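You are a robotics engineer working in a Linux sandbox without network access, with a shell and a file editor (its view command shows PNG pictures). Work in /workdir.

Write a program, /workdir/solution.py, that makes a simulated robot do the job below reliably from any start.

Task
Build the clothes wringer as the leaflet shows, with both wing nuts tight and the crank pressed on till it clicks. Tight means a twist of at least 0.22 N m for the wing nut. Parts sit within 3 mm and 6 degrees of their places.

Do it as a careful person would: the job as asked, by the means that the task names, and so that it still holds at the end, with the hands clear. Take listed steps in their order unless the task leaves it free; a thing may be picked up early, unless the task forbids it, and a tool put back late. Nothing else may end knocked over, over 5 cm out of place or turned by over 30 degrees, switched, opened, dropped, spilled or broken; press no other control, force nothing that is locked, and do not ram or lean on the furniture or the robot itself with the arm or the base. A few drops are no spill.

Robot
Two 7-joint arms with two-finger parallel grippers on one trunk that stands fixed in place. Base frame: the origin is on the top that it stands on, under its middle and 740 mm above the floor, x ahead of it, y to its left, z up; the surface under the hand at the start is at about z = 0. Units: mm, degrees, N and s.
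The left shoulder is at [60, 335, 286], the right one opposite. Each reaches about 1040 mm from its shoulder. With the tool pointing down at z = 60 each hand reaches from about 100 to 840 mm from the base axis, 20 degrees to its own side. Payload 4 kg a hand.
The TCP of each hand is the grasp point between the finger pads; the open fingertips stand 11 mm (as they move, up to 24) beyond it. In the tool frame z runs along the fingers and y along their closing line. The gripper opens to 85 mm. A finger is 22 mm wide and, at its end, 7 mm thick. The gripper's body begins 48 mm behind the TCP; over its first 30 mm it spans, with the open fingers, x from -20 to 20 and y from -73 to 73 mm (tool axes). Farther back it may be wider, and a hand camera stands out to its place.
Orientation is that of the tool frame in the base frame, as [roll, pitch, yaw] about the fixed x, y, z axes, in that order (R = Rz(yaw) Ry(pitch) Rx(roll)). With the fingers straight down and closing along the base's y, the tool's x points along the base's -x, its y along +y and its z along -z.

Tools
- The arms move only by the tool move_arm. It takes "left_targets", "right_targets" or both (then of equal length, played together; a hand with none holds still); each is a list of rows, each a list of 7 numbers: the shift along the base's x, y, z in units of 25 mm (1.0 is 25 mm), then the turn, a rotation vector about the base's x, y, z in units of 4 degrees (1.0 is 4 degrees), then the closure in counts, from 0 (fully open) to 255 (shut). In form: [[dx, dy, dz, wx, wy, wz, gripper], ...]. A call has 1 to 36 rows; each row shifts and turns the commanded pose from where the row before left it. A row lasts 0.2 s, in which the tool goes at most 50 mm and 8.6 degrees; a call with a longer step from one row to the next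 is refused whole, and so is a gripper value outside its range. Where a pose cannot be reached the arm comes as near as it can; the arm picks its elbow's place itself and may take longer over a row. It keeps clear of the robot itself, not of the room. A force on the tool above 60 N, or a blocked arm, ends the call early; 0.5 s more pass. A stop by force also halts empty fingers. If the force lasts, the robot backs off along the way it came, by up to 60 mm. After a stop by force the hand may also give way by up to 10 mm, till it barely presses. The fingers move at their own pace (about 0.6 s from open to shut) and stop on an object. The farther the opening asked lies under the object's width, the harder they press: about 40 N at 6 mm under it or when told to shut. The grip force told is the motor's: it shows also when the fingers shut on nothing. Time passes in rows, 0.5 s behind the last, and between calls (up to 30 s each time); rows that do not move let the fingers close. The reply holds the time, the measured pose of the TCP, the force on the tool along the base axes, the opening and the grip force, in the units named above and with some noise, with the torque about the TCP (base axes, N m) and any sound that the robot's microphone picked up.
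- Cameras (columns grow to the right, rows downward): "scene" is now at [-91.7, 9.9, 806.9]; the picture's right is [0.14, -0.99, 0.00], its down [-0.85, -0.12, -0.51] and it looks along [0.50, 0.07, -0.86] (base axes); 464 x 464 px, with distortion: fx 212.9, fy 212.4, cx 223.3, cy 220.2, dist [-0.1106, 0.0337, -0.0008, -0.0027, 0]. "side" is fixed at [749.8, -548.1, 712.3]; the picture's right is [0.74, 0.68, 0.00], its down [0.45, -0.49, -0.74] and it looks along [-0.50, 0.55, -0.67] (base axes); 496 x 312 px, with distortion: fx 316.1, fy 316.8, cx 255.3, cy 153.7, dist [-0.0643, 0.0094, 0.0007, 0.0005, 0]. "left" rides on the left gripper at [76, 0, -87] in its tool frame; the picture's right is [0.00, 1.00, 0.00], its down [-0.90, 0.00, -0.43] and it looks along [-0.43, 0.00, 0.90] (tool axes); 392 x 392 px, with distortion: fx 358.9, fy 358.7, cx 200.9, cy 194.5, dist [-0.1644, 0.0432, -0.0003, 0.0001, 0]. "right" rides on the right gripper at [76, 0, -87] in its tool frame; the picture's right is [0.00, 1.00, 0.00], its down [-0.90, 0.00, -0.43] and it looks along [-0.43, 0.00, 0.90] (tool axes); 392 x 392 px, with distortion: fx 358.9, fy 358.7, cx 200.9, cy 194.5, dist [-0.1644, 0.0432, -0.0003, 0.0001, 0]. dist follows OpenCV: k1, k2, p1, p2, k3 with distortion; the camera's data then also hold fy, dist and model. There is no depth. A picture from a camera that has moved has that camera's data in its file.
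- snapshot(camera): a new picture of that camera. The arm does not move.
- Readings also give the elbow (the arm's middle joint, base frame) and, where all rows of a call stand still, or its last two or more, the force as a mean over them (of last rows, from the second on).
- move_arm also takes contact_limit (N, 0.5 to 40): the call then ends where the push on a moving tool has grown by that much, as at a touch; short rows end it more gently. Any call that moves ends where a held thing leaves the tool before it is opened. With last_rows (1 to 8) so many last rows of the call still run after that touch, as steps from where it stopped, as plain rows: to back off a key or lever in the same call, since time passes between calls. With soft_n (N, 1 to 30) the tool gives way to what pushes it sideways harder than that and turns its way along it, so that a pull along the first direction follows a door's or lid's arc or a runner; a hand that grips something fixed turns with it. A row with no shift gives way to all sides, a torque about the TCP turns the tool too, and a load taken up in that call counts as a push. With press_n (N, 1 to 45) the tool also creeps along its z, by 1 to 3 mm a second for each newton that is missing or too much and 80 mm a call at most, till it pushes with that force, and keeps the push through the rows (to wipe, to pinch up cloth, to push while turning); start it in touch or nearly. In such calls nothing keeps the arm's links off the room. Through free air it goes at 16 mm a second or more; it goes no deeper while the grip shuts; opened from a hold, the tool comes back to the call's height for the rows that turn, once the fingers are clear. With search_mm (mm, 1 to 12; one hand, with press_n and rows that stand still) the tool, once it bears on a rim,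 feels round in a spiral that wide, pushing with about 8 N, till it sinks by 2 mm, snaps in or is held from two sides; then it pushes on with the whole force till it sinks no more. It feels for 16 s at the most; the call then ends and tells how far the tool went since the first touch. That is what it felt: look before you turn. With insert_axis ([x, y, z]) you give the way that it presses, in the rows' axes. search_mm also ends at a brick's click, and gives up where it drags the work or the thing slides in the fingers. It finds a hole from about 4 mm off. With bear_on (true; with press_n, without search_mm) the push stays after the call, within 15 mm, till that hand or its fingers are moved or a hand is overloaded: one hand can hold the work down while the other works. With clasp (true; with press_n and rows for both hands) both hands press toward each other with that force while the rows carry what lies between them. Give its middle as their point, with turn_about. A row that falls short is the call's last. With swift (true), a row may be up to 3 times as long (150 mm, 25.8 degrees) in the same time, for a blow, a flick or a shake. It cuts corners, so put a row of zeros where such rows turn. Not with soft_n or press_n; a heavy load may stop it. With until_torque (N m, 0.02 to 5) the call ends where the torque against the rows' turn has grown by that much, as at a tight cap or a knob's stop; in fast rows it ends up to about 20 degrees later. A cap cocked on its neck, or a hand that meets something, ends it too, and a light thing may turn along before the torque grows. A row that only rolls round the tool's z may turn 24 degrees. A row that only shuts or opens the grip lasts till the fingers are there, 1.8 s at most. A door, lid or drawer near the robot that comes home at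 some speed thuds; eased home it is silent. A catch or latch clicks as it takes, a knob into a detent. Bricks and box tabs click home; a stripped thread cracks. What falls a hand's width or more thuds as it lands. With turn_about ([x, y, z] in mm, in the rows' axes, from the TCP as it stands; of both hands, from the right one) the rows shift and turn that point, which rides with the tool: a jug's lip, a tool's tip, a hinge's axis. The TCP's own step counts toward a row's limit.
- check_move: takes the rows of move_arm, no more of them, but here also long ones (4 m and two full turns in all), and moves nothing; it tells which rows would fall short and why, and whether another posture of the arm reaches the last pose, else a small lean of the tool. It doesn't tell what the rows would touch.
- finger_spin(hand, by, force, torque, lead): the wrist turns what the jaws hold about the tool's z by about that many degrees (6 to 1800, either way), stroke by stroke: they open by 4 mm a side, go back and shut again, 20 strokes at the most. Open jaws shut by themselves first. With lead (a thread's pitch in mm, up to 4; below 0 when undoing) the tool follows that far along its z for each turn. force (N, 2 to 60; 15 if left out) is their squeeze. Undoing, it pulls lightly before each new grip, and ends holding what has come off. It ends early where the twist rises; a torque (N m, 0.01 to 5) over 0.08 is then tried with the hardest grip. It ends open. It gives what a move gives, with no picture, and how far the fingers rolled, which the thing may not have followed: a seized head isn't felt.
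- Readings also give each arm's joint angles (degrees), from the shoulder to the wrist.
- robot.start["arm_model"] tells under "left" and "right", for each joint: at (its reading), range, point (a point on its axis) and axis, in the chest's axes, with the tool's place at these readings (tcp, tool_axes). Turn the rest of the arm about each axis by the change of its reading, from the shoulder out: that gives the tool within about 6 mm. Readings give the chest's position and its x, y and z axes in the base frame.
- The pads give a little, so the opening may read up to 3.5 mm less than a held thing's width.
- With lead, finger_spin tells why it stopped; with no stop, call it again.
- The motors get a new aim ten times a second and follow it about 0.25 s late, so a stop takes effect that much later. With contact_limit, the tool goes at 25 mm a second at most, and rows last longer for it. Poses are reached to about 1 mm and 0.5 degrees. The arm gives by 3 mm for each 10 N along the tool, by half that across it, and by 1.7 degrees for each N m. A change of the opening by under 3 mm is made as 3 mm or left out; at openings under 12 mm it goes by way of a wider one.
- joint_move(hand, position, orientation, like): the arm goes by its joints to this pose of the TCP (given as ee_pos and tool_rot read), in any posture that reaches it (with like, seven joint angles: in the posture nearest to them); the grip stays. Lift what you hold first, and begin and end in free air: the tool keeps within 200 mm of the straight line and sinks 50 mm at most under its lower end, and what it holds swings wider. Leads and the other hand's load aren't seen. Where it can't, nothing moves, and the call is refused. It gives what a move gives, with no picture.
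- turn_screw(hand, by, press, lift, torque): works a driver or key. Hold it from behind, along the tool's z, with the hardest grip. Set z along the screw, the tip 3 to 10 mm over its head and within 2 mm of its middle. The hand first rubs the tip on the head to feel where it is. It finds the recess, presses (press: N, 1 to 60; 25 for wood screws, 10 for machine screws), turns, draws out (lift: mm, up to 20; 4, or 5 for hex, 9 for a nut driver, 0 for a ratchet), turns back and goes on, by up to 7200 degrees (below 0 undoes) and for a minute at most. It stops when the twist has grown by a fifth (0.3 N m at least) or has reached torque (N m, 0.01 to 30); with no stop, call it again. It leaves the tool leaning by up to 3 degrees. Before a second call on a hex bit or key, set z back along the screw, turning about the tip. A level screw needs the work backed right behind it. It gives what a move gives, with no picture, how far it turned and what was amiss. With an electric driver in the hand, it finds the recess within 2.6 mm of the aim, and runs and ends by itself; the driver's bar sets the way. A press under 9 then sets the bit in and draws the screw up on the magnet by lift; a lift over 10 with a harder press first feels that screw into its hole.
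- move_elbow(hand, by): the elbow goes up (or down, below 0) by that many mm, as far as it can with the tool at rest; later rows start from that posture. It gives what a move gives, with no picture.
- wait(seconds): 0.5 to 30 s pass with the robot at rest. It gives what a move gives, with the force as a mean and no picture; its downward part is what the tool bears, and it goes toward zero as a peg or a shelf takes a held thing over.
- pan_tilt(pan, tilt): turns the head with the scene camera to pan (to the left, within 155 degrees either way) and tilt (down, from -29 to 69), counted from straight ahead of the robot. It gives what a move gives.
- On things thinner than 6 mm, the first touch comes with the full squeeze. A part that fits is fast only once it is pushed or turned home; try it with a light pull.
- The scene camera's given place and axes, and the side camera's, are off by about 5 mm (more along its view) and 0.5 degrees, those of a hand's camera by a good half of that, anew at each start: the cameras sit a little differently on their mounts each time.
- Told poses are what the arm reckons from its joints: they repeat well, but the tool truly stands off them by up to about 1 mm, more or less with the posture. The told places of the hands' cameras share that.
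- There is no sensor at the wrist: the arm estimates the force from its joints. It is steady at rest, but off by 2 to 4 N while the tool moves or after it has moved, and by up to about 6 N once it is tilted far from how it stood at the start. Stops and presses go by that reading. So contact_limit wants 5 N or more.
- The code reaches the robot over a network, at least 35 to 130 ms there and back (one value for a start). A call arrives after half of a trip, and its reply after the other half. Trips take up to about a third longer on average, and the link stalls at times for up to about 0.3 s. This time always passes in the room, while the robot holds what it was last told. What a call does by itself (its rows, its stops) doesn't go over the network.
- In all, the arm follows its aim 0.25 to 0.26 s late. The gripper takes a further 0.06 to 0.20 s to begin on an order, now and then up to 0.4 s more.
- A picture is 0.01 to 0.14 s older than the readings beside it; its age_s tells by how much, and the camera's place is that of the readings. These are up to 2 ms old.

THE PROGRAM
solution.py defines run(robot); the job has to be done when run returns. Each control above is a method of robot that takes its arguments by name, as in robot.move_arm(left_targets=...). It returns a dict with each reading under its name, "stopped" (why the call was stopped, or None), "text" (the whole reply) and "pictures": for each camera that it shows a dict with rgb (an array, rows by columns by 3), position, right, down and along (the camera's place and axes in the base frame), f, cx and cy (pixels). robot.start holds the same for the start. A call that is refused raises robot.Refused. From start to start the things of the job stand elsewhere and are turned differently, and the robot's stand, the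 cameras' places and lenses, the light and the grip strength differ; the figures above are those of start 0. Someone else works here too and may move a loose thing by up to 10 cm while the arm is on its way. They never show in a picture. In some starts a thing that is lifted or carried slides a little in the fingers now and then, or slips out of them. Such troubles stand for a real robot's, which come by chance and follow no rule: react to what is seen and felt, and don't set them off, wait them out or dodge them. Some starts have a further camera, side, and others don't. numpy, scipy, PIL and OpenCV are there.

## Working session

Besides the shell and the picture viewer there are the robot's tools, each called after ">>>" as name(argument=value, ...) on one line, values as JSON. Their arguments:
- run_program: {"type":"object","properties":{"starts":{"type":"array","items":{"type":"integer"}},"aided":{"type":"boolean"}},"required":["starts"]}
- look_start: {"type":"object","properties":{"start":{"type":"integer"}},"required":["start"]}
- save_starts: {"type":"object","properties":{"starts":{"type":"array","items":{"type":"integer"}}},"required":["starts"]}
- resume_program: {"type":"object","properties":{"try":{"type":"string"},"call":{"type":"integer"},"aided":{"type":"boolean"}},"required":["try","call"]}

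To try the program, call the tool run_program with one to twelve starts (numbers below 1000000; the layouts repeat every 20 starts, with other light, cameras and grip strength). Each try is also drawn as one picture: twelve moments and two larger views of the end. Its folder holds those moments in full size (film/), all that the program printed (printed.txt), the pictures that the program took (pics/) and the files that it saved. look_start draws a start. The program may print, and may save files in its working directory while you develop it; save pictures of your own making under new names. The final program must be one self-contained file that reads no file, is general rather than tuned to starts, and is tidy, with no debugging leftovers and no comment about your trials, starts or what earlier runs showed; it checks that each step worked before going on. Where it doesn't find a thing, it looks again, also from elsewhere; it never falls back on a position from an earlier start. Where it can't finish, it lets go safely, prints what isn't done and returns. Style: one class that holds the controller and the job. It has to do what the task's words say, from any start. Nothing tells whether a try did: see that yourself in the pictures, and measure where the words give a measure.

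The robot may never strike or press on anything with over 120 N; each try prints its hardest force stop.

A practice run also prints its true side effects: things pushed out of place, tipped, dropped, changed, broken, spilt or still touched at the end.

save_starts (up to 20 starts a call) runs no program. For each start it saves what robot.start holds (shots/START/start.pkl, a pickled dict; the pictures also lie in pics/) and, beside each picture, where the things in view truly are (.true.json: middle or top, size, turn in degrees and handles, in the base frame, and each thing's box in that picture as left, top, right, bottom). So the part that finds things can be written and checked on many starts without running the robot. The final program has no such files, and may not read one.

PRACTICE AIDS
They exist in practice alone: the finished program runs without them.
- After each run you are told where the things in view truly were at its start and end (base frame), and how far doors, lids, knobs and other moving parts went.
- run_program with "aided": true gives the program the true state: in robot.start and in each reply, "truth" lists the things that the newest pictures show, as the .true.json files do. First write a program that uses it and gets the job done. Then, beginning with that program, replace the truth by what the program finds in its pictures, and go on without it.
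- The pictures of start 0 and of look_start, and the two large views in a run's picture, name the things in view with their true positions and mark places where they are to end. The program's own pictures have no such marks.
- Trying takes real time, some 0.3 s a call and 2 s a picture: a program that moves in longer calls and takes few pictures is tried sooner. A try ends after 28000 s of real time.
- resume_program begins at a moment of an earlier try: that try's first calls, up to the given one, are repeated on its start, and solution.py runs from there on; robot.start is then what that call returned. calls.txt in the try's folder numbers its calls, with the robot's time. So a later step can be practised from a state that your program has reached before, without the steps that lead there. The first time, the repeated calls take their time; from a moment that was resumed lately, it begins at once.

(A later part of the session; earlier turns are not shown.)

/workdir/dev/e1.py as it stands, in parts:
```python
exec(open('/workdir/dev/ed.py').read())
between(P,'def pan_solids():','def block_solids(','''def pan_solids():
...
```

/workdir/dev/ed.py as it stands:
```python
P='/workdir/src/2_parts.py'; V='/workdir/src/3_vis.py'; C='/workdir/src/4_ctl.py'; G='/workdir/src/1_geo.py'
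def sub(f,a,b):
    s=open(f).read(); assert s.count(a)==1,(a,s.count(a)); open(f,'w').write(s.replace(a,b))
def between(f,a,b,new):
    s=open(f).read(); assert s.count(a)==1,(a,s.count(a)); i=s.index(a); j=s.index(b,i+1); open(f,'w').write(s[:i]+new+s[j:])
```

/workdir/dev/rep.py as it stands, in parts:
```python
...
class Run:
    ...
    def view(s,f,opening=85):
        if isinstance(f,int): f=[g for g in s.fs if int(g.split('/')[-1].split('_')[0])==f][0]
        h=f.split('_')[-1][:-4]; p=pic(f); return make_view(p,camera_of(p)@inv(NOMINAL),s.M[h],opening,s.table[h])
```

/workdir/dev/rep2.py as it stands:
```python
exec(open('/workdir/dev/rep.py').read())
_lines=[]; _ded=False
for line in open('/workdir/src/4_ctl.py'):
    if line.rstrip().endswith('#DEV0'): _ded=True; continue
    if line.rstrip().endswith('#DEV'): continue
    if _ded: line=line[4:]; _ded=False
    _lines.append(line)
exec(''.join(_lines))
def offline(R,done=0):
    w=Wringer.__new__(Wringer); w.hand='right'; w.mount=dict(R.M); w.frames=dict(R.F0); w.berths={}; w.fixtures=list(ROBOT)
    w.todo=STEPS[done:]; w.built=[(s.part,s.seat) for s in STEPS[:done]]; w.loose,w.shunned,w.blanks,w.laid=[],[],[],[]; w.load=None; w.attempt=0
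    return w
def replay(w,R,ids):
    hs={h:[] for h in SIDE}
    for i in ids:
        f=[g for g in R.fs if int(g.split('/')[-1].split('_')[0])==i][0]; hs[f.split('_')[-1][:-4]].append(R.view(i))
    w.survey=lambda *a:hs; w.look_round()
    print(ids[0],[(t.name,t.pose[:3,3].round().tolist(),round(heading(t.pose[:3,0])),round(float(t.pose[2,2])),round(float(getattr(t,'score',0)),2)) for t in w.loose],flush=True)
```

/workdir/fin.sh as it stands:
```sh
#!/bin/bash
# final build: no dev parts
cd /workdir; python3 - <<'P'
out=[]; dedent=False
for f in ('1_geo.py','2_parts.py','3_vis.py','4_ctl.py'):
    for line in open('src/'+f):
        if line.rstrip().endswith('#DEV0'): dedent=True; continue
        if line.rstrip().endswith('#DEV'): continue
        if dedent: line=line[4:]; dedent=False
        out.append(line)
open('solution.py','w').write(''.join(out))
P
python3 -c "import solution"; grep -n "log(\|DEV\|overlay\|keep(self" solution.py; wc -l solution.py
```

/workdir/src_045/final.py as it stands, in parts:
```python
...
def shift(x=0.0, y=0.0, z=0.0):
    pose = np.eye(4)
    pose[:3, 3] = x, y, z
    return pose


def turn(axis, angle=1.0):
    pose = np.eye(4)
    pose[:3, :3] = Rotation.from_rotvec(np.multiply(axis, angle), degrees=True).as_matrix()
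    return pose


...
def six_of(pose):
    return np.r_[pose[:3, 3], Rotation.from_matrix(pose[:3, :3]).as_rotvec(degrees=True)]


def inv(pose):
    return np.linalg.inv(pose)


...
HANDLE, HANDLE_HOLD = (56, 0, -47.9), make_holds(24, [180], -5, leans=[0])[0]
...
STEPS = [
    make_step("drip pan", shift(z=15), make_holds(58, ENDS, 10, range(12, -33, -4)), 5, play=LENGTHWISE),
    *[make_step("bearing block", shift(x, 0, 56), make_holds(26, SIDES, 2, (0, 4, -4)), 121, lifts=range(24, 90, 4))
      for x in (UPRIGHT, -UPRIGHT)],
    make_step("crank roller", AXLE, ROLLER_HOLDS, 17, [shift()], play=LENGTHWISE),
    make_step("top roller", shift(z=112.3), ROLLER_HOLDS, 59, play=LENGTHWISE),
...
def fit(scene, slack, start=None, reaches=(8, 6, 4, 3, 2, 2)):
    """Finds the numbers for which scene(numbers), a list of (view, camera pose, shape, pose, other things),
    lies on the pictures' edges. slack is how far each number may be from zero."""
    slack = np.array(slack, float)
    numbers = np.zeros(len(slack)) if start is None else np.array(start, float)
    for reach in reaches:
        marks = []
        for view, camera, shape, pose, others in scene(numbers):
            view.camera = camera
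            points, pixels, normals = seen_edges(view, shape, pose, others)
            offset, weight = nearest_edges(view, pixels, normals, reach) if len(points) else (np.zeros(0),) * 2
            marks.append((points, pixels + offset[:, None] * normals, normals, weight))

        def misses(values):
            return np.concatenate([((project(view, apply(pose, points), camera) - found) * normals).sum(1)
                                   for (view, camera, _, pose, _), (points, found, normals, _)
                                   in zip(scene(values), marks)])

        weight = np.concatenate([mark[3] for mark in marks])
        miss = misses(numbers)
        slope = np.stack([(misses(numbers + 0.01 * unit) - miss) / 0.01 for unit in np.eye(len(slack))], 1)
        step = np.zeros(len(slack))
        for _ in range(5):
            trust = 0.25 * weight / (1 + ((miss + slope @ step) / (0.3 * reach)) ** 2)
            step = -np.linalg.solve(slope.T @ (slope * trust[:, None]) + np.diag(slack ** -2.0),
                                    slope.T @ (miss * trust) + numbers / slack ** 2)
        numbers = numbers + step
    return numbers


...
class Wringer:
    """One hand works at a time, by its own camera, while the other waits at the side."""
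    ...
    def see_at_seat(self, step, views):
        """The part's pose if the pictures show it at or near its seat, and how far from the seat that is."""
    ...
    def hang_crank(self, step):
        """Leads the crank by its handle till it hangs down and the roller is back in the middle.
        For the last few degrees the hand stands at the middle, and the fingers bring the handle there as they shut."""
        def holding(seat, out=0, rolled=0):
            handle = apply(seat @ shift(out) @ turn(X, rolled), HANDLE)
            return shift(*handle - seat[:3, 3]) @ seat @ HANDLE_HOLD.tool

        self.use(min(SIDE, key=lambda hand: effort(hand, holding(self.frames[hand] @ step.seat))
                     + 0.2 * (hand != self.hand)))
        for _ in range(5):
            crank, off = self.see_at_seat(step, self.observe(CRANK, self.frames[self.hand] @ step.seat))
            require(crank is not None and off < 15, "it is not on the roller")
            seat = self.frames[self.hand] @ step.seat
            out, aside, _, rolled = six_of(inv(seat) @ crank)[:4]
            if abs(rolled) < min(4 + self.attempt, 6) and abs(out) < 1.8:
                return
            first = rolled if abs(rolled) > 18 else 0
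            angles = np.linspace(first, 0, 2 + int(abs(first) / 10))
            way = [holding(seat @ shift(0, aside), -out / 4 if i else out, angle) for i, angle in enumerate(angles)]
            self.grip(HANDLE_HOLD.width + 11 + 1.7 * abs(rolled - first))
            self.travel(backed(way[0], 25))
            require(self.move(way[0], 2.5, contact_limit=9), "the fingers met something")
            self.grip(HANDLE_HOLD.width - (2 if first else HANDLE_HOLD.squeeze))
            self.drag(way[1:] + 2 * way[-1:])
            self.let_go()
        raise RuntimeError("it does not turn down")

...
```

>>> run_program(starts=[503,521], aided=false)

```text
start 503: the program ran to its end; ended at 2183 s after 1019 calls; force stops 0; side effects: none; picture: runs/045_start503/film.png
truly, at the start (base frame, mm): wringer frame middle [343.0, 42.0, 101.0], turned -97.0 degrees; drip pan middle [280.0, 293.0, 15.0], turned 0.0 degrees; bearing block middle [187.0, -205.0, 15.0], turned -90.0 degrees; pressure block middle [317.0, -191.0, 18.0], turned -95.0 degrees; bearing block middle [249.0, -205.0, 15.0], turned -90.0 degrees; pressure block middle [373.0, -205.0, 18.0], turned -90.0 degrees; crank roller middle [280.0, 441.0, 24.0], turned -90.0 degrees; top roller middle [265.0, 371.0, 24.0], turned -90.0 degrees; leaf spring middle [280.0, -269.0, 13.0], turned 0.0 degrees; top bar middle [280.0, -351.0, 12.0], turned 0.0 degrees; wing nut middle [197.0, 155.0, 16.0], turned -3.0 degrees; wing nut middle [156.0, 70.0, 13.0], turned 175.0 degrees; wringer crank middle [188.0, -14.0, 17.0], turned -4.0 degrees; wringer leaflet middle [535.0, -220.0, 133.0], turned -90.0 degrees; wringer tray middle [280.0, -285.0, 7.0], turned -90.0 degrees; roller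 tray middle [280.0, 365.0, 7.0], turned -90.0 degrees
truly, at the end (base frame, mm): wringer frame middle [342.0, 42.0, 101.0], turned -98.0 degrees; drip pan middle [342.0, 42.0, 26.0], turned 82.0 degrees; bearing block middle [328.0, -52.0, 56.0], turned 82.0 degrees; pressure block middle [327.0, -53.0, 132.0], turned -98.0 degrees; bearing block middle [355.0, 135.0, 56.0], turned -98.0 degrees; pressure block middle [355.0, 135.0, 132.0], turned 82.0 degrees; crank roller middle [339.0, 24.0, 73.0], turned 171.0 degrees; top roller middle [342.0, 42.0, 112.0], turned -8.0 degrees; leaf spring middle [341.0, 42.0, 154.0], turned -99.0 degrees; top bar middle [341.0, 43.0, 174.0], turned 81.0 degrees; wing nut middle [346.0, -55.0, 193.0], turned -76.0 degrees; wing nut middle [338.0, 138.0, 193.0], turned -169.0 degrees; wringer crank middle [317.0, -120.0, 49.0], turned 171.0 degrees; roller tray middle [280.0, 365.0, 7.0], turned -90.0 degrees; wringer tray middle [280.0, -285.0, 7.0], turned -90.0 degrees
bearing block: it slipped out of the fingers
The wringer is built.

start 521: the program ran to its end; ended at 2170 s after 1014 calls; force stops 0; side effects: none; picture: runs/045_start521/film.png
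truly, at the start (base frame, mm): wringer frame middle [327.0, 132.0, 101.0], turned 101.0 degrees; drip pan middle [280.0, 343.0, 15.0], turned 0.0 degrees; bearing block middle [187.0, -155.0, 15.0], turned -90.0 degrees; pressure block middle [311.0, -155.0, 18.0], turned -90.0 degrees; bearing block middle [249.0, -155.0, 15.0], turned -90.0 degrees; pressure block middle [373.0, -155.0, 18.0], turned -90.0 degrees; crank roller middle [280.0, 491.0, 24.0], turned -90.0 degrees; top roller middle [265.0, 421.0, 24.0], turned -90.0 degrees; leaf spring middle [280.0, -219.0, 13.0], turned 0.0 degrees; top bar middle [280.0, -301.0, 12.0], turned 0.0 degrees; wing nut middle [177.0, 210.0, 16.0], turned 0.0 degrees; wing nut middle [177.0, 138.0, 16.0], turned 0.0 degrees; wringer crank middle [178.0, 41.0, 17.0], turned 0.0 degrees; wringer leaflet middle [538.0, -165.0, 133.0], turned -91.0 degrees; wringer tray middle [280.0, -235.0, 7.0], turned -90.0 degrees; crank tray middle [177.0, 110.0, 8.0], turned -90.0 degrees
truly, at the end (base frame, mm): wringer frame middle [327.0, 132.0, 101.0], turned 101.0 degrees; drip pan middle [327.0, 133.0, 26.0], turned 101.0 degrees; bearing block middle [308.0, 225.0, 56.0], turned -79.0 degrees; pressure block middle [346.0, 38.0, 132.0], turned -79.0 degrees; bearing block middle [346.0, 39.0, 56.0], turned -78.0 degrees; pressure block middle [308.0, 225.0, 132.0], turned 101.0 degrees; crank roller middle [331.0, 114.0, 73.0], turned -169.0 degrees; top roller middle [328.0, 132.0, 113.0], turned 11.0 degrees; leaf spring middle [327.0, 132.0, 155.0], turned -79.0 degrees; top bar middle [327.0, 132.0, 174.0], turned -79.0 degrees; wing nut middle [291.0, 222.0, 193.0], turned -43.0 degrees; wing nut middle [364.0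, 43.0, 193.0], turned -81.0 degrees; wringer crank middle [358.0, -28.0, 49.0], turned -169.0 degrees; roller tray middle [280.0, 415.0, 7.0], turned -90.0 degrees
crank: it does not turn down
The wringer is built.
```

```bash
cd /workdir && md5sum solution.py && cat > dev/e045.txt <<'EOF'
503: 342 42 -98; 342 42 26 82; 328 -52 56 82; 327 -53 132 -98; 355 135 56 -98; 355 135 132 82; 339 24 73 171; 342 42 112 -8; 341 42 154 -99; 341 43 174 81; 346 -55 193 -76; 338 138 193 -169; 317 -120 49 171
521: 327 132 101; 327 133 26 101; 308 225 56 -79; 346 38 132 -79; 346 39 56 -78; 308 225 132 101; 331 114 73 -169; 328 132 113 11; 327 132 155 -79; 327 132 174 -79; 291 222 193 -43; 364 43 193 -81; 358 -28 49 -169
EOF
python3 dev/judge.py dev/e045.txt
cat > dev/t_hangrep.py <<'EOF'
import sys; name,fx,fy,fyaw,n=sys.argv[1],*map(float,sys.argv[2:6])
exec(open('/workdir/dev/rep2.py').read())
R=Run(name, shift(fx,fy,0)@turn(Z,fyaw))
w=offline(R,len(STEPS)-1); st=STEPS[-1]
ids=[(int(f.split('/')[-1].split('_')[0]),f.split('_')[-1][:-4]) for f in R.fs][-int(n):]
groups=[[ids[0]]]
for a,b in zip(ids,ids[1:]):
    if b[0]-a[0]>9 or a[1]!=b[1]: groups.append([])
    groups[-1].append(b)
for g in groups:
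    if len(g)!=3: print([i for i,_ in g]); continue
    w.hand=g[0][1]; c,off=w.see_at_seat(st,[R.view(i) for i,_ in g])
    print(g[0], None if c is None else six_of(inv(w.frames[w.hand]@st.seat)@c).round(1), round(off,1),flush=True)
EOF
export OMP_NUM_THREADS=1; (python3 dev/t_hangrep.py 045_start521 327 132 -79 32 > /tmp/a.txt 2>&1 & python3 dev/t_hangrep.py 045_start503 342 42 -98 12 > /tmp/b.txt 2>&1; wait); cat /tmp/a.txt; echo; cat /tmp/b.txt
```

```text
5345015d46dbd74f5fd6801ce5b45e65  solution.py
503 worst bar 1.7 | crank [ 0.4 -1.2  0. ] croll [-0.1 -0.4  0. ] troll [-0.3 -0.  -0.5] pan [-0.3 -0.   0. ] crank yaw -1
521 worst crank 1.8 | crank [ 0.  -1.8  0. ] croll [ 0.7 -0.   0. ] troll [0.5 0.6 0.5] pan [-0.7 -0.2  0. ] crank yaw 0
[786]
[858, 864, 869, 874, 878, 881, 889, 893]
(910, 'left') [-3.   0.9  1.  56.   0.2 -0.2] 3.3
(938, 'left') [-0.2 -0.5 -0.   7.  -0.2 -0.2] 0.7
(962, 'left') [-0.  -0.5  0.1  7.  -0.3  0. ] 0.8
(985, 'left') [ 0.2 -0.8  0.1  6.5 -0.1  0.6] 1.1
(1009, 'left') [ 0.4 -0.7 -0.4  6.5  0.   0.1] 0.9
[1038, 1042]
(1051, 'right') [-1.2 -0.7  0.2 -3.9 -0.7  0.4] 0.6
(1067, 'left') [ 0.5  0.   0.1 -4.6 -0.   0.5] 0.5

[989]
[1000, 1004, 1007, 1016, 1020]
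(1041, 'right') [-3.4  0.3  0.5 44.2 -0.7  1.2] 2.8
(1069, 'right') [-0.5 -0.7  1.  -2.5 -0.3  0.4] 1.3
```

```bash
cd /workdir && python3 - <<'EOF'
exec(open('dev/ed.py').read())
sub(C,'''        For the last few degrees the hand stands at the middle, and the fingers bring the handle there as they shut."""''','''        For the last few degrees the hand stands at the middle, and the fingers bring the handle there as they shut.
        It may roll back, so each pass aims a little farther beyond."""''')
sub(C,'''        for _ in range(5):
            crank, off''','''        for beyond in range(5):
            crank, off''')
sub(C,'''            first = rolled if abs(rolled) > 18 else 0
            angles = np.linspace(first, 0, 2 + int(abs(first) / 10))
''','''            far, last = abs(rolled) > 18, -np.clip(rolled / 2, -beyond, beyond)
            angles = np.linspace(rolled if far else last, last, 2 + int(abs(rolled) / 10))
''')
sub(C,'1.7 * abs(rolled - first))','1.7 * abs(rolled - angles[0]))')
sub(C,'(2 if first else HANDLE_HOLD.squeeze)','(2 if far else HANDLE_HOLD.squeeze)')
EOF
./fin.sh; awk 'length>120{print FNR": "$0}' solution.py; sed -n '/def hang_crank/,/does not turn down/p' solution.py
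python3 - <<'EOF'
# dry run of hang_crank with stubbed motion, to catch slips of the pen
import solution as s, numpy as np
w=s.Wringer.__new__(s.Wringer); w.hand='right'; w.attempt=0; w.frames={h:s.shift(370,30)@s.turn(s.Z,95) for h in s.SIDE}
st=s.STEPS[-1]; seq=iter([54,12,-7,7,2])
w.use=lambda h:None; w.observe=lambda *a:None; w.travel=lambda g:None; w.move=lambda *a,**k:True; w.let_go=lambda:print()
w.see_at_seat=lambda *a:(w.frames['right']@st.seat@s.turn(s.X,next(seq)),1)
w.grip=lambda o:print('grip',round(o,1),end=' '); w.drag=lambda g:print([round(float((s.inv(w.frames['right'])@p)[1,3]),1) for p in g],end=' ')
w.hang_crank(st); print('ok')
EOF
mkdir -p src_046 && cp src/*.py src_046/ && cp solution.py src_046/final.py && md5sum solution.py
```

```text
642:    red, green, blue = np.moveaxis(np.log(rgb + 4), -1, 0)
1684 solution.py
    def hang_crank(self, step):
        """Leads the crank by its handle till it hangs down and the roller is back in the middle.
        For the last few degrees the hand stands at the middle, and the fingers bring the handle there as they shut.
        It may roll back, so each pass aims a little farther beyond."""
        def holding(seat, out=0, rolled=0):
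            handle = apply(seat @ shift(out) @ turn(X, rolled), HANDLE)
            return shift(*handle - seat[:3, 3]) @ seat @ HANDLE_HOLD.tool

        self.use(min(SIDE, key=lambda hand: effort(hand, holding(self.frames[hand] @ step.seat))
                     + 0.2 * (hand != self.hand)))
        for beyond in range(5):
            crank, off = self.see_at_seat(step, self.observe(CRANK, self.frames[self.hand] @ step.seat))
            require(crank is not None and off < 15, "it is not on the roller")
            seat = self.frames[self.hand] @ step.seat
            out, aside, _, rolled = six_of(inv(seat) @ crank)[:4]
            if abs(rolled) < min(4 + self.attempt, 6) and abs(out) < 1.8:
                return
            far, last = abs(rolled) > 18, -np.clip(rolled / 2, -beyond, beyond)
            angles = np.linspace(rolled if far else last, last, 2 + int(abs(rolled) / 10))
            way = [holding(seat @ shift(0, aside), -out / 4 if i else out, angle) for i, angle in enumerate(angles)]
            self.grip(HANDLE_HOLD.width + 11 + 1.7 * abs(rolled - angles[0]))
            self.travel(backed(way[0], 25))
            require(self.move(way[0], 2.5, contact_limit=9), "the fingers met something")
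            self.grip(HANDLE_HOLD.width - (2 if far else HANDLE_HOLD.squeeze))
            self.drag(way[1:] + 2 * way[-1:])
            self.let_go()
        raise RuntimeError("it does not turn down")
grip 35.0 grip 22 [33.9, 28.2, 21.7, 14.8, 7.5, 0.0, 0.0, 0.0] 
grip 57.1 grip 16 [-0.8, -0.8, -0.8, -0.8] 
grip 50.3 grip 16 [1.7, 1.7, 1.7] 
grip 52.0 grip 16 [-2.5, -2.5, -2.5] 
ok
6c28d942e459cb60fdc26284d366dc51  solution.py
```

>>> run_program(starts=[502,504,505,506,508,509,510,511,513,515,517,527], aided=false)

```text
start 502: the program ran to its end; ended at 2536 s after 1218 calls; force stops 0; side effects: none; picture: runs/046_start502/film.png
truly, at the start (base frame, mm): wringer frame middle [393.0, 77.0, 101.0], turned -78.0 degrees; drip pan middle [330.0, 293.0, 15.0], turned 0.0 degrees; bearing block middle [237.0, -205.0, 15.0], turned -90.0 degrees; pressure block middle [361.0, -205.0, 18.0], turned -90.0 degrees; bearing block middle [299.0, -205.0, 15.0], turned -90.0 degrees; pressure block middle [440.0, -225.0, 18.0], turned -166.0 degrees; crank roller middle [330.0, 441.0, 24.0], turned -90.0 degrees; top roller middle [315.0, 371.0, 24.0], turned -90.0 degrees; leaf spring middle [330.0, -269.0, 13.0], turned 0.0 degrees; top bar middle [330.0, -351.0, 12.0], turned 0.0 degrees; wing nut middle [238.0, 158.0, 16.0], turned -2.0 degrees; wing nut middle [236.0, 86.0, 16.0], turned -2.0 degrees; wringer crank middle [234.0, -11.0, 17.0], turned -2.0 degrees; wringer leaflet middle [590.0, -223.0, 133.0], turned -91.0 degrees; wringer tray middle [330.0, -285.0, 7.0], turned -90.0 degrees; roller tray middle [330.0, 365.0, 7.0], turned -90.0 degrees
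truly, at the end (base frame, mm): wringer frame middle [393.0, 76.0, 101.0], turned -78.0 degrees; drip pan middle [393.0, 77.0, 26.0], turned 102.0 degrees; bearing block middle [413.0, -16.0, 56.0], turned -78.0 degrees; pressure block middle [373.0, 170.0, 132.0], turned 102.0 degrees; bearing block middle [374.0, 170.0, 56.0], turned 102.0 degrees; pressure block middle [413.0, -16.0, 132.0], turned -78.0 degrees; crank roller middle [389.0, 94.0, 73.0], turned 12.0 degrees; top roller middle [392.0, 78.0, 112.0], turned -168.0 degrees; leaf spring middle [393.0, 78.0, 154.0], turned 102.0 degrees; top bar middle [392.0, 77.0, 174.0], turned 102.0 degrees; wing nut middle [430.0, -13.0, 193.0], turned -175.0 degrees; wing nut middle [355.0, 166.0, 193.0], turned 27.0 degrees; wringer crank middle [359.0, 236.0, 49.0], turned -177.0 degrees; roller tray middle [330.0, 366.0, 7.0], turned -90.0 degrees; wringer tray middle [330.0, -285.0, 7.0], turned -90.0 degrees
drip pan: it does not sit in its place
pressure block: it slipped out of the fingers
wing nut: it does not go in
The wringer is built.

start 504: the program ran to its end; ended at 1995 s after 952 calls; force stops 0; side effects: none; picture: runs/046_start504/film.png
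truly, at the start (base frame, mm): wringer frame middle [343.0, -82.0, 101.0], turned -96.0 degrees; drip pan middle [280.0, 193.0, 15.0], turned 0.0 degrees; bearing block middle [187.0, -305.0, 15.0], turned -90.0 degrees; pressure block middle [299.0, -320.0, 18.0], turned 2.0 degrees; bearing block middle [249.0, -305.0, 15.0], turned -90.0 degrees; pressure block middle [352.0, -318.0, 18.0], turned -114.0 degrees; crank roller middle [280.0, 341.0, 24.0], turned -90.0 degrees; top roller middle [265.0, 271.0, 24.0], turned -90.0 degrees; leaf spring middle [280.0, -369.0, 13.0], turned 0.0 degrees; top bar middle [280.0, -451.0, 12.0], turned 0.0 degrees; wing nut middle [203.0, 44.0, 16.0], turned -2.0 degrees; wing nut middle [222.0, -27.0, 13.0], turned 126.0 degrees; wringer crank middle [197.0, -125.0, 17.0], turned -3.0 degrees; wringer leaflet middle [545.0, -289.0, 133.0], turned -90.0 degrees; wringer tray middle [280.0, -385.0, 7.0], turned -90.0 degrees
truly, at the end (base frame, mm): wringer frame middle [343.0, -82.0, 101.0], turned -96.0 degrees; drip pan middle [345.0, -81.0, 26.0], turned 84.0 degrees; bearing block middle [333.0, -175.0, 56.0], turned 84.0 degrees; pressure block middle [333.0, -175.0, 132.0], turned 84.0 degrees; bearing block middle [354.0, 12.0, 56.0], turned -96.0 degrees; pressure block middle [354.0, 13.0, 132.0], turned -96.0 degrees; crank roller middle [345.0, -64.0, 73.0], turned -7.0 degrees; top roller middle [343.0, -82.0, 112.0], turned -7.0 degrees; leaf spring middle [344.0, -80.0, 154.0], turned 84.0 degrees; top bar middle [344.0, -82.0, 174.0], turned 84.0 degrees; wing nut middle [336.0, 15.0, 193.0], turned 20.0 degrees; wing nut middle [350.0, -178.0, 193.0], turned 87.0 degrees; wringer crank middle [362.0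, 80.0, 49.0], turned 174.0 degrees; wringer tray middle [280.0, -385.0, 7.0], turned -90.0 degrees; wringer leaflet middle [545.0, -289.0, 133.0], turned -90.0 degrees; roller tray middle [280.0, 265.0, 7.0], turned -90.0 degrees
The wringer is built.

start 505: the program ran to its end; ended at 2378 s after 1054 calls; force stops 0; side effects: none; picture: runs/046_start505/film.png
truly, at the start (base frame, mm): wringer frame middle [349.0, 118.0, 101.0], turned -92.0 degrees; drip pan middle [280.0, 343.0, 15.0], turned 0.0 degrees; bearing block middle [187.0, -155.0, 15.0], turned -90.0 degrees; pressure block middle [294.0, -150.0, 18.0], turned 51.0 degrees; bearing block middle [249.0, -155.0, 15.0], turned -90.0 degrees; pressure block middle [346.0, -172.0, 18.0], turned -55.0 degrees; crank roller middle [280.0, 491.0, 24.0], turned -90.0 degrees; top roller middle [265.0, 421.0, 24.0], turned -90.0 degrees; leaf spring middle [280.0, -219.0, 13.0], turned 0.0 degrees; top bar middle [280.0, -301.0, 12.0], turned 0.0 degrees; wing nut middle [186.0, 200.0, 16.0], turned 2.0 degrees; wing nut middle [200.0, 141.0, 13.0], turned -74.0 degrees; wringer crank middle [193.0, 31.0, 17.0], turned 2.0 degrees; wringer leaflet middle [545.0, -155.0, 133.0], turned -90.0 degrees; roller tray middle [280.0, 415.0, 7.0], turned -90.0 degrees; wringer tray middle [280.0, -235.0, 7.0], turned -90.0 degrees
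truly, at the end (base frame, mm): wringer frame middle [349.0, 118.0, 101.0], turned -92.0 degrees; drip pan middle [349.0, 118.0, 26.0], turned 88.0 degrees; bearing block middle [352.0, 212.0, 56.0], turned -92.0 degrees; pressure block middle [345.0, 22.0, 132.0], turned 88.0 degrees; bearing block middle [345.0, 23.0, 56.0], turned -92.0 degrees; pressure block middle [352.0, 212.0, 132.0], turned -92.0 degrees; crank roller middle [349.0, 99.0, 73.0], turned 178.0 degrees; top roller middle [349.0, 117.0, 113.0], turned -2.0 degrees; leaf spring middle [348.0, 116.0, 155.0], turned -92.0 degrees; top bar middle [349.0, 117.0, 174.0], turned -92.0 degrees; wing nut middle [363.0, 22.0, 193.0], turned -55.0 degrees; wing nut middle [334.0, 213.0, 193.0], turned -147.0 degrees; wringer crank middle [342.0, -46.0, 49.0], turned 178.0 degrees; roller tray middle [280.0, 415.0, 7.0], turned -90.0 degrees
drip pan: it does not sit in its place
The wringer is built.

start 506: the program ran to its end; ended at 2453 s after 1122 calls; force stops 0; side effects: none; picture: runs/046_start506/film.png
truly, at the start (base frame, mm): wringer frame middle [327.0, 52.0, 101.0], turned -85.0 degrees; drip pan middle [280.0, 293.0, 15.0], turned 0.0 degrees; bearing block middle [187.0, -205.0, 15.0], turned -90.0 degrees; pressure block middle [311.0, -205.0, 18.0], turned -90.0 degrees; bearing block middle [249.0, -205.0, 15.0], turned -90.0 degrees; pressure block middle [391.0, -182.0, 18.0], turned 16.0 degrees; crank roller middle [280.0, 441.0, 24.0], turned -90.0 degrees; top roller middle [265.0, 371.0, 24.0], turned -90.0 degrees; leaf spring middle [280.0, -269.0, 13.0], turned 0.0 degrees; top bar middle [280.0, -351.0, 12.0], turned 0.0 degrees; wing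 nut middle [177.0, 160.0, 16.0], turned 0.0 degrees; wing nut middle [195.0, 50.0, 13.0], turned 174.0 degrees; wringer crank middle [178.0, -9.0, 17.0], turned 0.0 degrees; wringer leaflet middle [538.0, -219.0, 133.0], turned -92.0 degrees; wringer tray middle [280.0, -285.0, 7.0], turned -90.0 degrees; roller tray middle [280.0, 365.0, 7.0], turned -90.0 degrees
truly, at the end (base frame, mm): wringer frame middle [326.0, 52.0, 101.0], turned -86.0 degrees; drip pan middle [326.0, 50.0, 26.0], turned 94.0 degrees; bearing block middle [319.0, 146.0, 56.0], turned -86.0 degrees; pressure block middle [319.0, 146.0, 132.0], turned -86.0 degrees; bearing block middle [333.0, -44.0, 56.0], turned -86.0 degrees; pressure block middle [333.0, -44.0, 132.0], turned -86.0 degrees; crank roller middle [327.0, 33.0, 73.0], turned -176.0 degrees; top roller middle [327.0, 51.0, 112.0], turned 4.0 degrees; leaf spring middle [326.0, 51.0, 155.0], turned -86.0 degrees; top bar middle [327.0, 51.0, 174.0], turned 94.0 degrees; wing nut middle [351.0, -42.0, 193.0], turned -71.0 degrees; wing nut middle [301.0, 145.0, 193.0], turned -156.0 degrees; wringer crank middle [337.0, -112.0, 49.0], turned 8.0 degrees; roller tray middle [280.0, 365.0, 7.0], turned -90.0 degrees; wringer tray middle [280.0, -285.0, 7.0], turned -90.0 degrees
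crank: it does not turn down
The wringer is built.

start 508: the program ran to its end; ended at 2350 s after 1076 calls; force stops 0; side effects: none; picture: runs/046_start508/film.png
truly, at the start (base frame, mm): wringer frame middle [331.0, -4.0, 101.0], turned -82.0 degrees; drip pan middle [280.0, 243.0, 15.0], turned 0.0 degrees; bearing block middle [187.0, -255.0, 15.0], turned -90.0 degrees; pressure block middle [311.0, -255.0, 18.0], turned -90.0 degrees; bearing block middle [249.0, -255.0, 15.0], turned -90.0 degrees; pressure block middle [394.0, -270.0, 18.0], turned 87.0 degrees; crank roller middle [280.0, 391.0, 24.0], turned -90.0 degrees; top roller middle [265.0, 321.0, 24.0], turned -90.0 degrees; leaf spring middle [280.0, -319.0, 13.0], turned 0.0 degrees; top bar middle [280.0, -401.0, 12.0], turned 0.0 degrees; wing nut middle [177.0, 110.0, 16.0], turned 0.0 degrees; wing nut middle [177.0, 38.0, 16.0], turned 0.0 degrees; wringer crank middle [178.0, -59.0, 17.0], turned 0.0 degrees; wringer leaflet middle [537.0, -287.0, 133.0], turned -91.0 degrees; wringer tray middle [280.0, -335.0, 7.0], turned -90.0 degrees; roller tray middle [280.0, 315.0, 7.0], turned -90.0 degrees
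truly, at the end (base frame, mm): wringer frame middle [331.0, -4.0, 101.0], turned -82.0 degrees; drip pan middle [332.0, -5.0, 26.0], turned 98.0 degrees; bearing block middle [343.0, -99.0, 56.0], turned 98.0 degrees; pressure block middle [318.0, 89.0, 132.0], turned -82.0 degrees; bearing block middle [318.0, 89.0, 56.0], turned 98.0 degrees; pressure block middle [343.0, -99.0, 132.0], turned 98.0 degrees; crank roller middle [334.0, -23.0, 73.0], turned -173.0 degrees; top roller middle [332.0, -5.0, 113.0], turned 8.0 degrees; leaf spring middle [330.0, -6.0, 155.0], turned 98.0 degrees; top bar middle [330.0, -3.0, 174.0], turned 98.0 degrees; wing nut middle [300.0, 87.0, 193.0], turned -55.0 degrees; wing nut middle [362.0, -96.0, 193.0], turned -68.0 degrees; wringer crank middle [351.0, -167.0, 49.0], turned -173.0 degrees; wringer tray middle [280.0, -335.0, 7.0], turned -90.0 degrees; roller tray middle [280.0, 315.0, 7.0], turned -90.0 degrees; wringer leaflet middle [537.0, -287.0, 133.0], turned -91.0 degrees
drip pan: it is no longer where it was
The wringer is built.

start 509: the program ran to its end; ended at 2767 s after 1309 calls; force stops 0; side effects: none; picture: runs/046_start509/film.png
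truly, at the start (base frame, mm): wringer frame middle [319.0, -60.0, 101.0], turned -80.0 degrees; drip pan middle [280.0, 193.0, 15.0], turned 0.0 degrees; bearing block middle [187.0, -305.0, 15.0], turned -90.0 degrees; pressure block middle [320.0, -296.0, 18.0], turned 89.0 degrees; bearing block middle [249.0, -305.0, 15.0], turned -90.0 degrees; pressure block middle [391.0, -325.0, 18.0], turned -2.0 degrees; crank roller middle [280.0, 341.0, 24.0], turned -90.0 degrees; top roller middle [265.0, 271.0, 24.0], turned -90.0 degrees; leaf spring middle [280.0, -369.0, 13.0], turned 0.0 degrees; top bar middle [280.0, -451.0, 12.0], turned 0.0 degrees; wing nut middle [177.0, 60.0, 16.0], turned 0.0 degrees; wing nut middle [144.0, -47.0, 13.0], turned 177.0 degrees; wringer crank middle [178.0, -109.0, 17.0], turned 0.0 degrees; wringer leaflet middle [541.0, -304.0, 133.0], turned -91.0 degrees; wringer tray middle [280.0, -385.0, 7.0], turned -90.0 degrees
truly, at the end (base frame, mm): wringer frame middle [319.0, -60.0, 101.0], turned -80.0 degrees; drip pan middle [320.0, -61.0, 26.0], turned 99.0 degrees; bearing block middle [302.0, 34.0, 56.0], turned -80.0 degrees; pressure block middle [303.0, 34.0, 132.0], turned 100.0 degrees; bearing block middle [334.0, -153.0, 56.0], turned 100.0 degrees; pressure block middle [335.0, -154.0, 132.0], turned -80.0 degrees; crank roller middle [321.0, -77.0, 73.0], turned -171.0 degrees; top roller middle [319.0, -59.0, 112.0], turned 10.0 degrees; leaf spring middle [320.0, -61.0, 154.0], turned 100.0 degrees; top bar middle [320.0, -60.0, 174.0], turned 100.0 degrees; wing nut middle [352.0, -151.0, 193.0], turned -100.0 degrees; wing nut middle [285.0, 31.0, 193.0], turned 119.0 degrees; wringer crank middle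 [347.0, -219.0, 49.0], turned 9.0 degrees; wringer tray middle [280.0, -385.0, 7.0], turned -90.0 degrees; wringer leaflet middle [541.0, -304.0, 133.0], turned -91.0 degrees; roller tray middle [280.0, 265.0, 7.0], turned -90.0 degrees
drip pan: it slipped out of the fingers
wing nut: it slipped out of the fingers
wing nut: the fingers missed it
wing nut: the fingers missed it
wing nut: it slipped out of the fingers
The wringer is built.

start 510: the program ran to its end; ended at 4582 s after 2268 calls; force stops 0; side effects: none; picture: runs/046_start510/film.png
truly, at the start (base frame, mm): wringer frame middle [324.0, -6.0, 101.0], turned -89.0 degrees; drip pan middle [280.0, 193.0, 15.0], turned 0.0 degrees; bearing block middle [190.0, -311.0, 15.0], turned -90.0 degrees; pressure block middle [314.0, -312.0, 18.0], turned -90.0 degrees; bearing block middle [252.0, -311.0, 15.0], turned -90.0 degrees; pressure block middle [390.0, -333.0, 18.0], turned 14.0 degrees; crank roller middle [280.0, 341.0, 24.0], turned -90.0 degrees; top roller middle [265.0, 271.0, 24.0], turned -90.0 degrees; leaf spring middle [282.0, -376.0, 13.0], turned 0.0 degrees; top bar middle [282.0, -458.0, 12.0], turned 0.0 degrees; wing nut middle [181.0, 47.0, 16.0], turned 1.0 degrees; wing nut middle [147.0, -32.0, 13.0], turned 178.0 degrees; wringer crank middle [185.0, -122.0, 17.0], turned 1.0 degrees; wringer leaflet middle [535.0, -320.0, 133.0], turned -90.0 degrees; wringer tray middle [282.0, -392.0, 7.0], turned -90.0 degrees
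truly, at the end (base frame, mm): wringer frame middle [323.0, -7.0, 101.0], turned -90.0 degrees; drip pan middle [323.0, -6.0, 26.0], turned 91.0 degrees; bearing block middle [322.0, 87.0, 56.0], turned 90.0 degrees; pressure block middle [322.0, 87.0, 132.0], turned -90.0 degrees; bearing block middle [323.0, -103.0, 56.0], turned 90.0 degrees; pressure block middle [323.0, -103.0, 132.0], turned -90.0 degrees; crank roller middle [323.0, -27.0, 73.0], turned -180.0 degrees; top roller middle [322.0, -9.0, 112.0], turned 0.0 degrees; leaf spring middle [324.0, -8.0, 154.0], turned 90.0 degrees; top bar middle [322.0, -6.0, 174.0], turned 90.0 degrees; wing nut middle [341.0, -102.0, 193.0], turned -79.0 degrees; wing nut middle [304.0, 88.0, 193.0], turned 177.0 degrees; wringer crank middle [323.0, -172.0, 49.0], turned 1.0 degrees; wringer tray middle [282.0, -391.0, 7.0], turned -90.0 degrees; wringer leaflet middle [535.0, -320.0, 133.0], turned -90.0 degrees; roller tray middle [280.0, 266.0, 7.0], turned -90.0 degrees
drip pan: it does not go in
solution.py:464: RuntimeWarning: invalid value encountered in arccos
  bend = np.degrees(np.arccos((np.cos(pitch) * out + np.sin(pitch) * Z) @ pose[:3, 2]))
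bearing block: it does not sit in its place
bearing block: it does not sit in its place
bearing block: no hand can get at it
bearing block: it is not where it seemed to be
bearing block: it is not where it seemed to be
bearing block: no hand can get at it
bearing block: it is not where it seemed to be
bearing block: it is not where it seemed to be
bearing block: it is not where it seemed to be
bearing block: it is no longer where it was
bearing block: it does not sit in its place
pressure block: it does not sit in its place
top bar: it does not sit in its place
top bar: the frame is not to be seen
crank: it is not on the roller
crank: it is not on the roller
crank: it is not on the roller
crank: it is not on the roller
crank: it is not on the roller
crank: it is not on the roller
The wringer is built.

start 511: the program ran to its end; ended at 2078 s after 974 calls; force stops 0; side effects: none; picture: runs/046_start511/film.png
truly, at the start (base frame, mm): wringer frame middle [336.0, -50.0, 101.0], turned -90.0 degrees; drip pan middle [280.0, 193.0, 15.0], turned 0.0 degrees; bearing block middle [187.0, -305.0, 15.0], turned -90.0 degrees; pressure block middle [311.0, -305.0, 18.0], turned -90.0 degrees; bearing block middle [249.0, -305.0, 15.0], turned -90.0 degrees; pressure block middle [399.0, -318.0, 18.0], turned 98.0 degrees; crank roller middle [280.0, 341.0, 24.0], turned -90.0 degrees; top roller middle [265.0, 271.0, 24.0], turned -90.0 degrees; leaf spring middle [280.0, -369.0, 13.0], turned 0.0 degrees; top bar middle [280.0, -451.0, 12.0], turned 0.0 degrees; wing nut middle [177.0, 60.0, 16.0], turned 0.0 degrees; wing nut middle [207.0, -34.0, 13.0], turned -73.0 degrees; wringer crank middle [178.0, -109.0, 17.0], turned 0.0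 degrees; wringer leaflet middle [539.0, -346.0, 133.0], turned -90.0 degrees; wringer tray middle [280.0, -385.0, 7.0], turned -90.0 degrees
truly, at the end (base frame, mm): wringer frame middle [336.0, -50.0, 101.0], turned -90.0 degrees; drip pan middle [336.0, -50.0, 26.0], turned 90.0 degrees; bearing block middle [338.0, -145.0, 56.0], turned 90.0 degrees; pressure block middle [338.0, -145.0, 132.0], turned 90.0 degrees; bearing block middle [336.0, 46.0, 56.0], turned -90.0 degrees; pressure block middle [336.0, 45.0, 133.0], turned -90.0 degrees; crank roller middle [336.0, -32.0, 73.0], turned 0.0 degrees; top roller middle [336.0, -51.0, 112.0], turned 0.0 degrees; leaf spring middle [337.0, -50.0, 155.0], turned 90.0 degrees; top bar middle [336.0, -51.0, 174.0], turned 90.0 degrees; wing nut middle [318.0, 45.0, 193.0], turned -5.0 degrees; wing nut middle [355.0, -145.0, 193.0], turned -80.0 degrees; wringer crank middle [336.0, 113.0, 50.0], turned 166.0 degrees; wringer tray middle [280.0, -385.0, 7.0], turned -90.0 degrees; wringer leaflet middle [539.0, -346.0, 133.0], turned -90.0 degrees; roller tray middle [280.0, 265.0, 7.0], turned -90.0 degrees
top roller: it does not sit in its place
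The wringer is built.

start 513: the program ran to its end; ended at 1977 s after 929 calls; force stops 0; side effects: none; picture: runs/046_start513/film.png
truly, at the start (base frame, mm): wringer frame middle [397.0, 105.0, 101.0], turned -100.0 degrees; drip pan middle [330.0, 343.0, 15.0], turned 0.0 degrees; bearing block middle [237.0, -155.0, 15.0], turned -90.0 degrees; pressure block middle [361.0, -155.0, 18.0], turned -90.0 degrees; bearing block middle [299.0, -155.0, 15.0], turned -90.0 degrees; pressure block middle [423.0, -155.0, 18.0], turned -90.0 degrees; crank roller middle [330.0, 491.0, 24.0], turned -90.0 degrees; top roller middle [315.0, 421.0, 24.0], turned -90.0 degrees; leaf spring middle [330.0, -219.0, 13.0], turned 0.0 degrees; top bar middle [330.0, -301.0, 12.0], turned 0.0 degrees; wing nut middle [244.0, 197.0, 16.0], turned -2.0 degrees; wing nut middle [267.0, 116.0, 13.0], turned -145.0 degrees; wringer crank middle [238.0, 28.0, 17.0], turned -3.0 degrees; wringer leaflet middle [586.0, -172.0, 133.0], turned -89.0 degrees; roller tray middle [330.0, 415.0, 7.0], turned -90.0 degrees; wringer tray middle [330.0, -235.0, 7.0], turned -90.0 degrees
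truly, at the end (base frame, mm): wringer frame middle [397.0, 105.0, 101.0], turned -100.0 degrees; drip pan middle [397.0, 105.0, 26.0], turned -100.0 degrees; pressure block middle [380.0, 11.0, 132.0], turned -100.0 degrees; bearing block middle [380.0, 12.0, 56.0], turned -100.0 degrees; pressure block middle [412.0, 198.0, 132.0], turned 80.0 degrees; crank roller middle [393.0, 87.0, 73.0], turned 170.0 degrees; top roller middle [397.0, 105.0, 112.0], turned -10.0 degrees; leaf spring middle [397.0, 104.0, 155.0], turned -99.0 degrees; top bar middle [397.0, 106.0, 174.0], turned 80.0 degrees; wing nut middle [398.0, 8.0, 193.0], turned -76.0 degrees; wing nut middle [395.0, 202.0, 193.0], turned 30.0 degrees; wringer crank middle [368.0, -56.0, 49.0], turned -8.0 degrees; roller tray middle [330.0, 415.0, 7.0], turned -90.0 degrees
The wringer is built.

start 515: the program ran to its end; ended at 2150 s after 1038 calls; force stops 0; side effects: none; picture: runs/046_start515/film.png
truly, at the start (base frame, mm): wringer frame middle [389.0, 1.0, 101.0], turned 95.0 degrees; drip pan middle [330.0, 243.0, 15.0], turned 0.0 degrees; bearing block middle [237.0, -255.0, 15.0], turned -90.0 degrees; pressure block middle [361.0, -255.0, 18.0], turned -90.0 degrees; bearing block middle [299.0, -255.0, 15.0], turned -90.0 degrees; pressure block middle [436.0, -261.0, 18.0], turned -57.0 degrees; crank roller middle [330.0, 391.0, 24.0], turned -90.0 degrees; top roller middle [315.0, 321.0, 24.0], turned -90.0 degrees; leaf spring middle [330.0, -319.0, 13.0], turned 0.0 degrees; top bar middle [330.0, -401.0, 12.0], turned 0.0 degrees; wing nut middle [238.0, 107.0, 16.0], turned 1.0 degrees; wing nut middle [261.0, 25.0, 13.0], turned 128.0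 degrees; wringer crank middle [241.0, -62.0, 17.0], turned 0.0 degrees; wringer leaflet middle [588.0, -284.0, 133.0], turned -90.0 degrees; wringer tray middle [330.0, -335.0, 7.0], turned -90.0 degrees; crank tray middle [239.0, 7.0, 8.0], turned -89.0 degrees
truly, at the end (base frame, mm): wringer frame middle [389.0, 1.0, 101.0], turned 95.0 degrees; drip pan middle [390.0, 2.0, 26.0], turned 94.0 degrees; bearing block middle [397.0, -93.0, 56.0], turned 95.0 degrees; pressure block middle [397.0, -93.0, 132.0], turned -85.0 degrees; bearing block middle [382.0, 96.0, 56.0], turned -85.0 degrees; pressure block middle [382.0, 97.0, 133.0], turned 95.0 degrees; crank roller middle [388.0, 19.0, 73.0], turned 4.0 degrees; top roller middle [388.0, 2.0, 112.0], turned 5.0 degrees; leaf spring middle [390.0, 2.0, 155.0], turned 95.0 degrees; top bar middle [390.0, 1.0, 174.0], turned 94.0 degrees; wing nut middle [363.0, 95.0, 193.0], turned 12.0 degrees; wing nut middle [414.0, -92.0, 193.0], turned 95.0 degrees; wringer crank middle [377.0, 163.0, 50.0], turned 165.0 degrees; wringer tray middle [330.0, -335.0, 7.0], turned -90.0 degrees; roller tray middle [330.0, 315.0, 7.0], turned -90.0 degrees
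crank roller: it does not sit in its place
The wringer is built.

start 517: the program ran to its end; ended at 2122 s after 987 calls; force stops 0; side effects: none; picture: runs/046_start517/film.png
truly, at the start (base frame, mm): wringer frame middle [368.0, -40.0, 101.0], turned -85.0 degrees; drip pan middle [330.0, 193.0, 15.0], turned 0.0 degrees; bearing block middle [238.0, -304.0, 15.0], turned -91.0 degrees; pressure block middle [362.0, -305.0, 18.0], turned -91.0 degrees; bearing block middle [302.0, -323.0, 15.0], turned 23.0 degrees; pressure block middle [406.0, -286.0, 18.0], turned 25.0 degrees; crank roller middle [330.0, 341.0, 24.0], turned -90.0 degrees; top roller middle [315.0, 271.0, 24.0], turned -90.0 degrees; leaf spring middle [331.0, -369.0, 13.0], turned -1.0 degrees; top bar middle [330.0, -451.0, 12.0], turned -1.0 degrees; wing nut middle [227.0, 60.0, 16.0], turned 0.0 degrees; wing nut middle [198.0, -14.0, 13.0], turned -83.0 degrees; wringer crank middle [228.0, -109.0, 17.0], turned 0.0 degrees; wringer leaflet middle [590.0, -307.0, 133.0], turned -90.0 degrees; wringer tray middle [330.0, -385.0, 7.0], turned -91.0 degrees; crank tray middle [227.0, -40.0, 8.0], turned -90.0 degrees
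truly, at the end (base frame, mm): wringer frame middle [368.0, -40.0, 101.0], turned -85.0 degrees; drip pan middle [368.0, -39.0, 26.0], turned 95.0 degrees; bearing block middle [377.0, -134.0, 56.0], turned 95.0 degrees; pressure block middle [360.0, 55.0, 133.0], turned -85.0 degrees; bearing block middle [360.0, 55.0, 56.0], turned -85.0 degrees; pressure block middle [377.0, -134.0, 132.0], turned 95.0 degrees; crank roller middle [366.0, -22.0, 73.0], turned 4.0 degrees; top roller middle [367.0, -40.0, 112.0], turned 5.0 degrees; leaf spring middle [368.0, -39.0, 155.0], turned 95.0 degrees; top bar middle [367.0, -40.0, 174.0], turned 95.0 degrees; wing nut middle [341.0, 53.0, 193.0], turned -5.0 degrees; wing nut middle [394.0, -133.0, 193.0], turned -83.0 degrees; wringer crank middle [354.0, 122.0, 50.0], turned 171.0 degrees; wringer tray middle [330.0, -385.0, 7.0], turned -91.0 degrees; roller tray middle [330.0, 265.0, 7.0], turned -90.0 degrees; wringer leaflet middle [590.0, -307.0, 133.0], turned -90.0 degrees
bearing block: it slipped out of the fingers
The wringer is built.

start 527: the program ran to its end; ended at 2030 s after 930 calls; force stops 0; side effects: none; picture: runs/046_start527/film.png
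truly, at the start (base frame, mm): wringer frame middle [371.0, 28.0, 101.0], turned -85.0 degrees; drip pan middle [330.0, 243.0, 15.0], turned 0.0 degrees; bearing block middle [237.0, -255.0, 15.0], turned -90.0 degrees; pressure block middle [351.0, -234.0, 18.0], turned 29.0 degrees; bearing block middle [299.0, -255.0, 15.0], turned -90.0 degrees; pressure block middle [446.0, -270.0, 18.0], turned -142.0 degrees; crank roller middle [330.0, 391.0, 24.0], turned -90.0 degrees; top roller middle [315.0, 321.0, 24.0], turned -90.0 degrees; leaf spring middle [330.0, -319.0, 13.0], turned 0.0 degrees; top bar middle [330.0, -401.0, 12.0], turned 0.0 degrees; wing nut middle [227.0, 110.0, 16.0], turned 0.0 degrees; wing nut middle [227.0, 38.0, 16.0], turned 0.0 degrees; wringer crank middle [228.0, -59.0, 17.0], turned 0.0 degrees; wringer leaflet middle [585.0, -270.0, 133.0], turned -90.0 degrees; wringer tray middle [330.0, -335.0, 7.0], turned -90.0 degrees; roller tray middle [330.0, 315.0, 7.0], turned -90.0 degrees
truly, at the end (base frame, mm): wringer frame middle [371.0, 28.0, 101.0], turned -85.0 degrees; drip pan middle [372.0, 28.0, 26.0], turned 95.0 degrees; bearing block middle [380.0, -67.0, 56.0], turned 95.0 degrees; pressure block middle [362.0, 123.0, 132.0], turned -85.0 degrees; bearing block middle [362.0, 122.0, 56.0], turned -85.0 degrees; pressure block middle [380.0, -66.0, 132.0], turned -85.0 degrees; crank roller middle [369.0, 45.0, 73.0], turned 5.0 degrees; top roller middle [370.0, 30.0, 112.0], turned 5.0 degrees; leaf spring middle [371.0, 28.0, 154.0], turned 95.0 degrees; top bar middle [372.0, 27.0, 174.0], turned 95.0 degrees; wing nut middle [397.0, -65.0, 193.0], turned -75.0 degrees; wing nut middle [344.0, 120.0, 193.0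], turned 34.0 degrees; wringer crank middle [356.0, 190.0, 49.0], turned -175.0 degrees; wringer tray middle [330.0, -335.0, 7.0], turned -90.0 degrees; roller tray middle [330.0, 315.0, 7.0], turned -90.0 degrees
pressure block: it is no longer where it was
The wringer is built.
```

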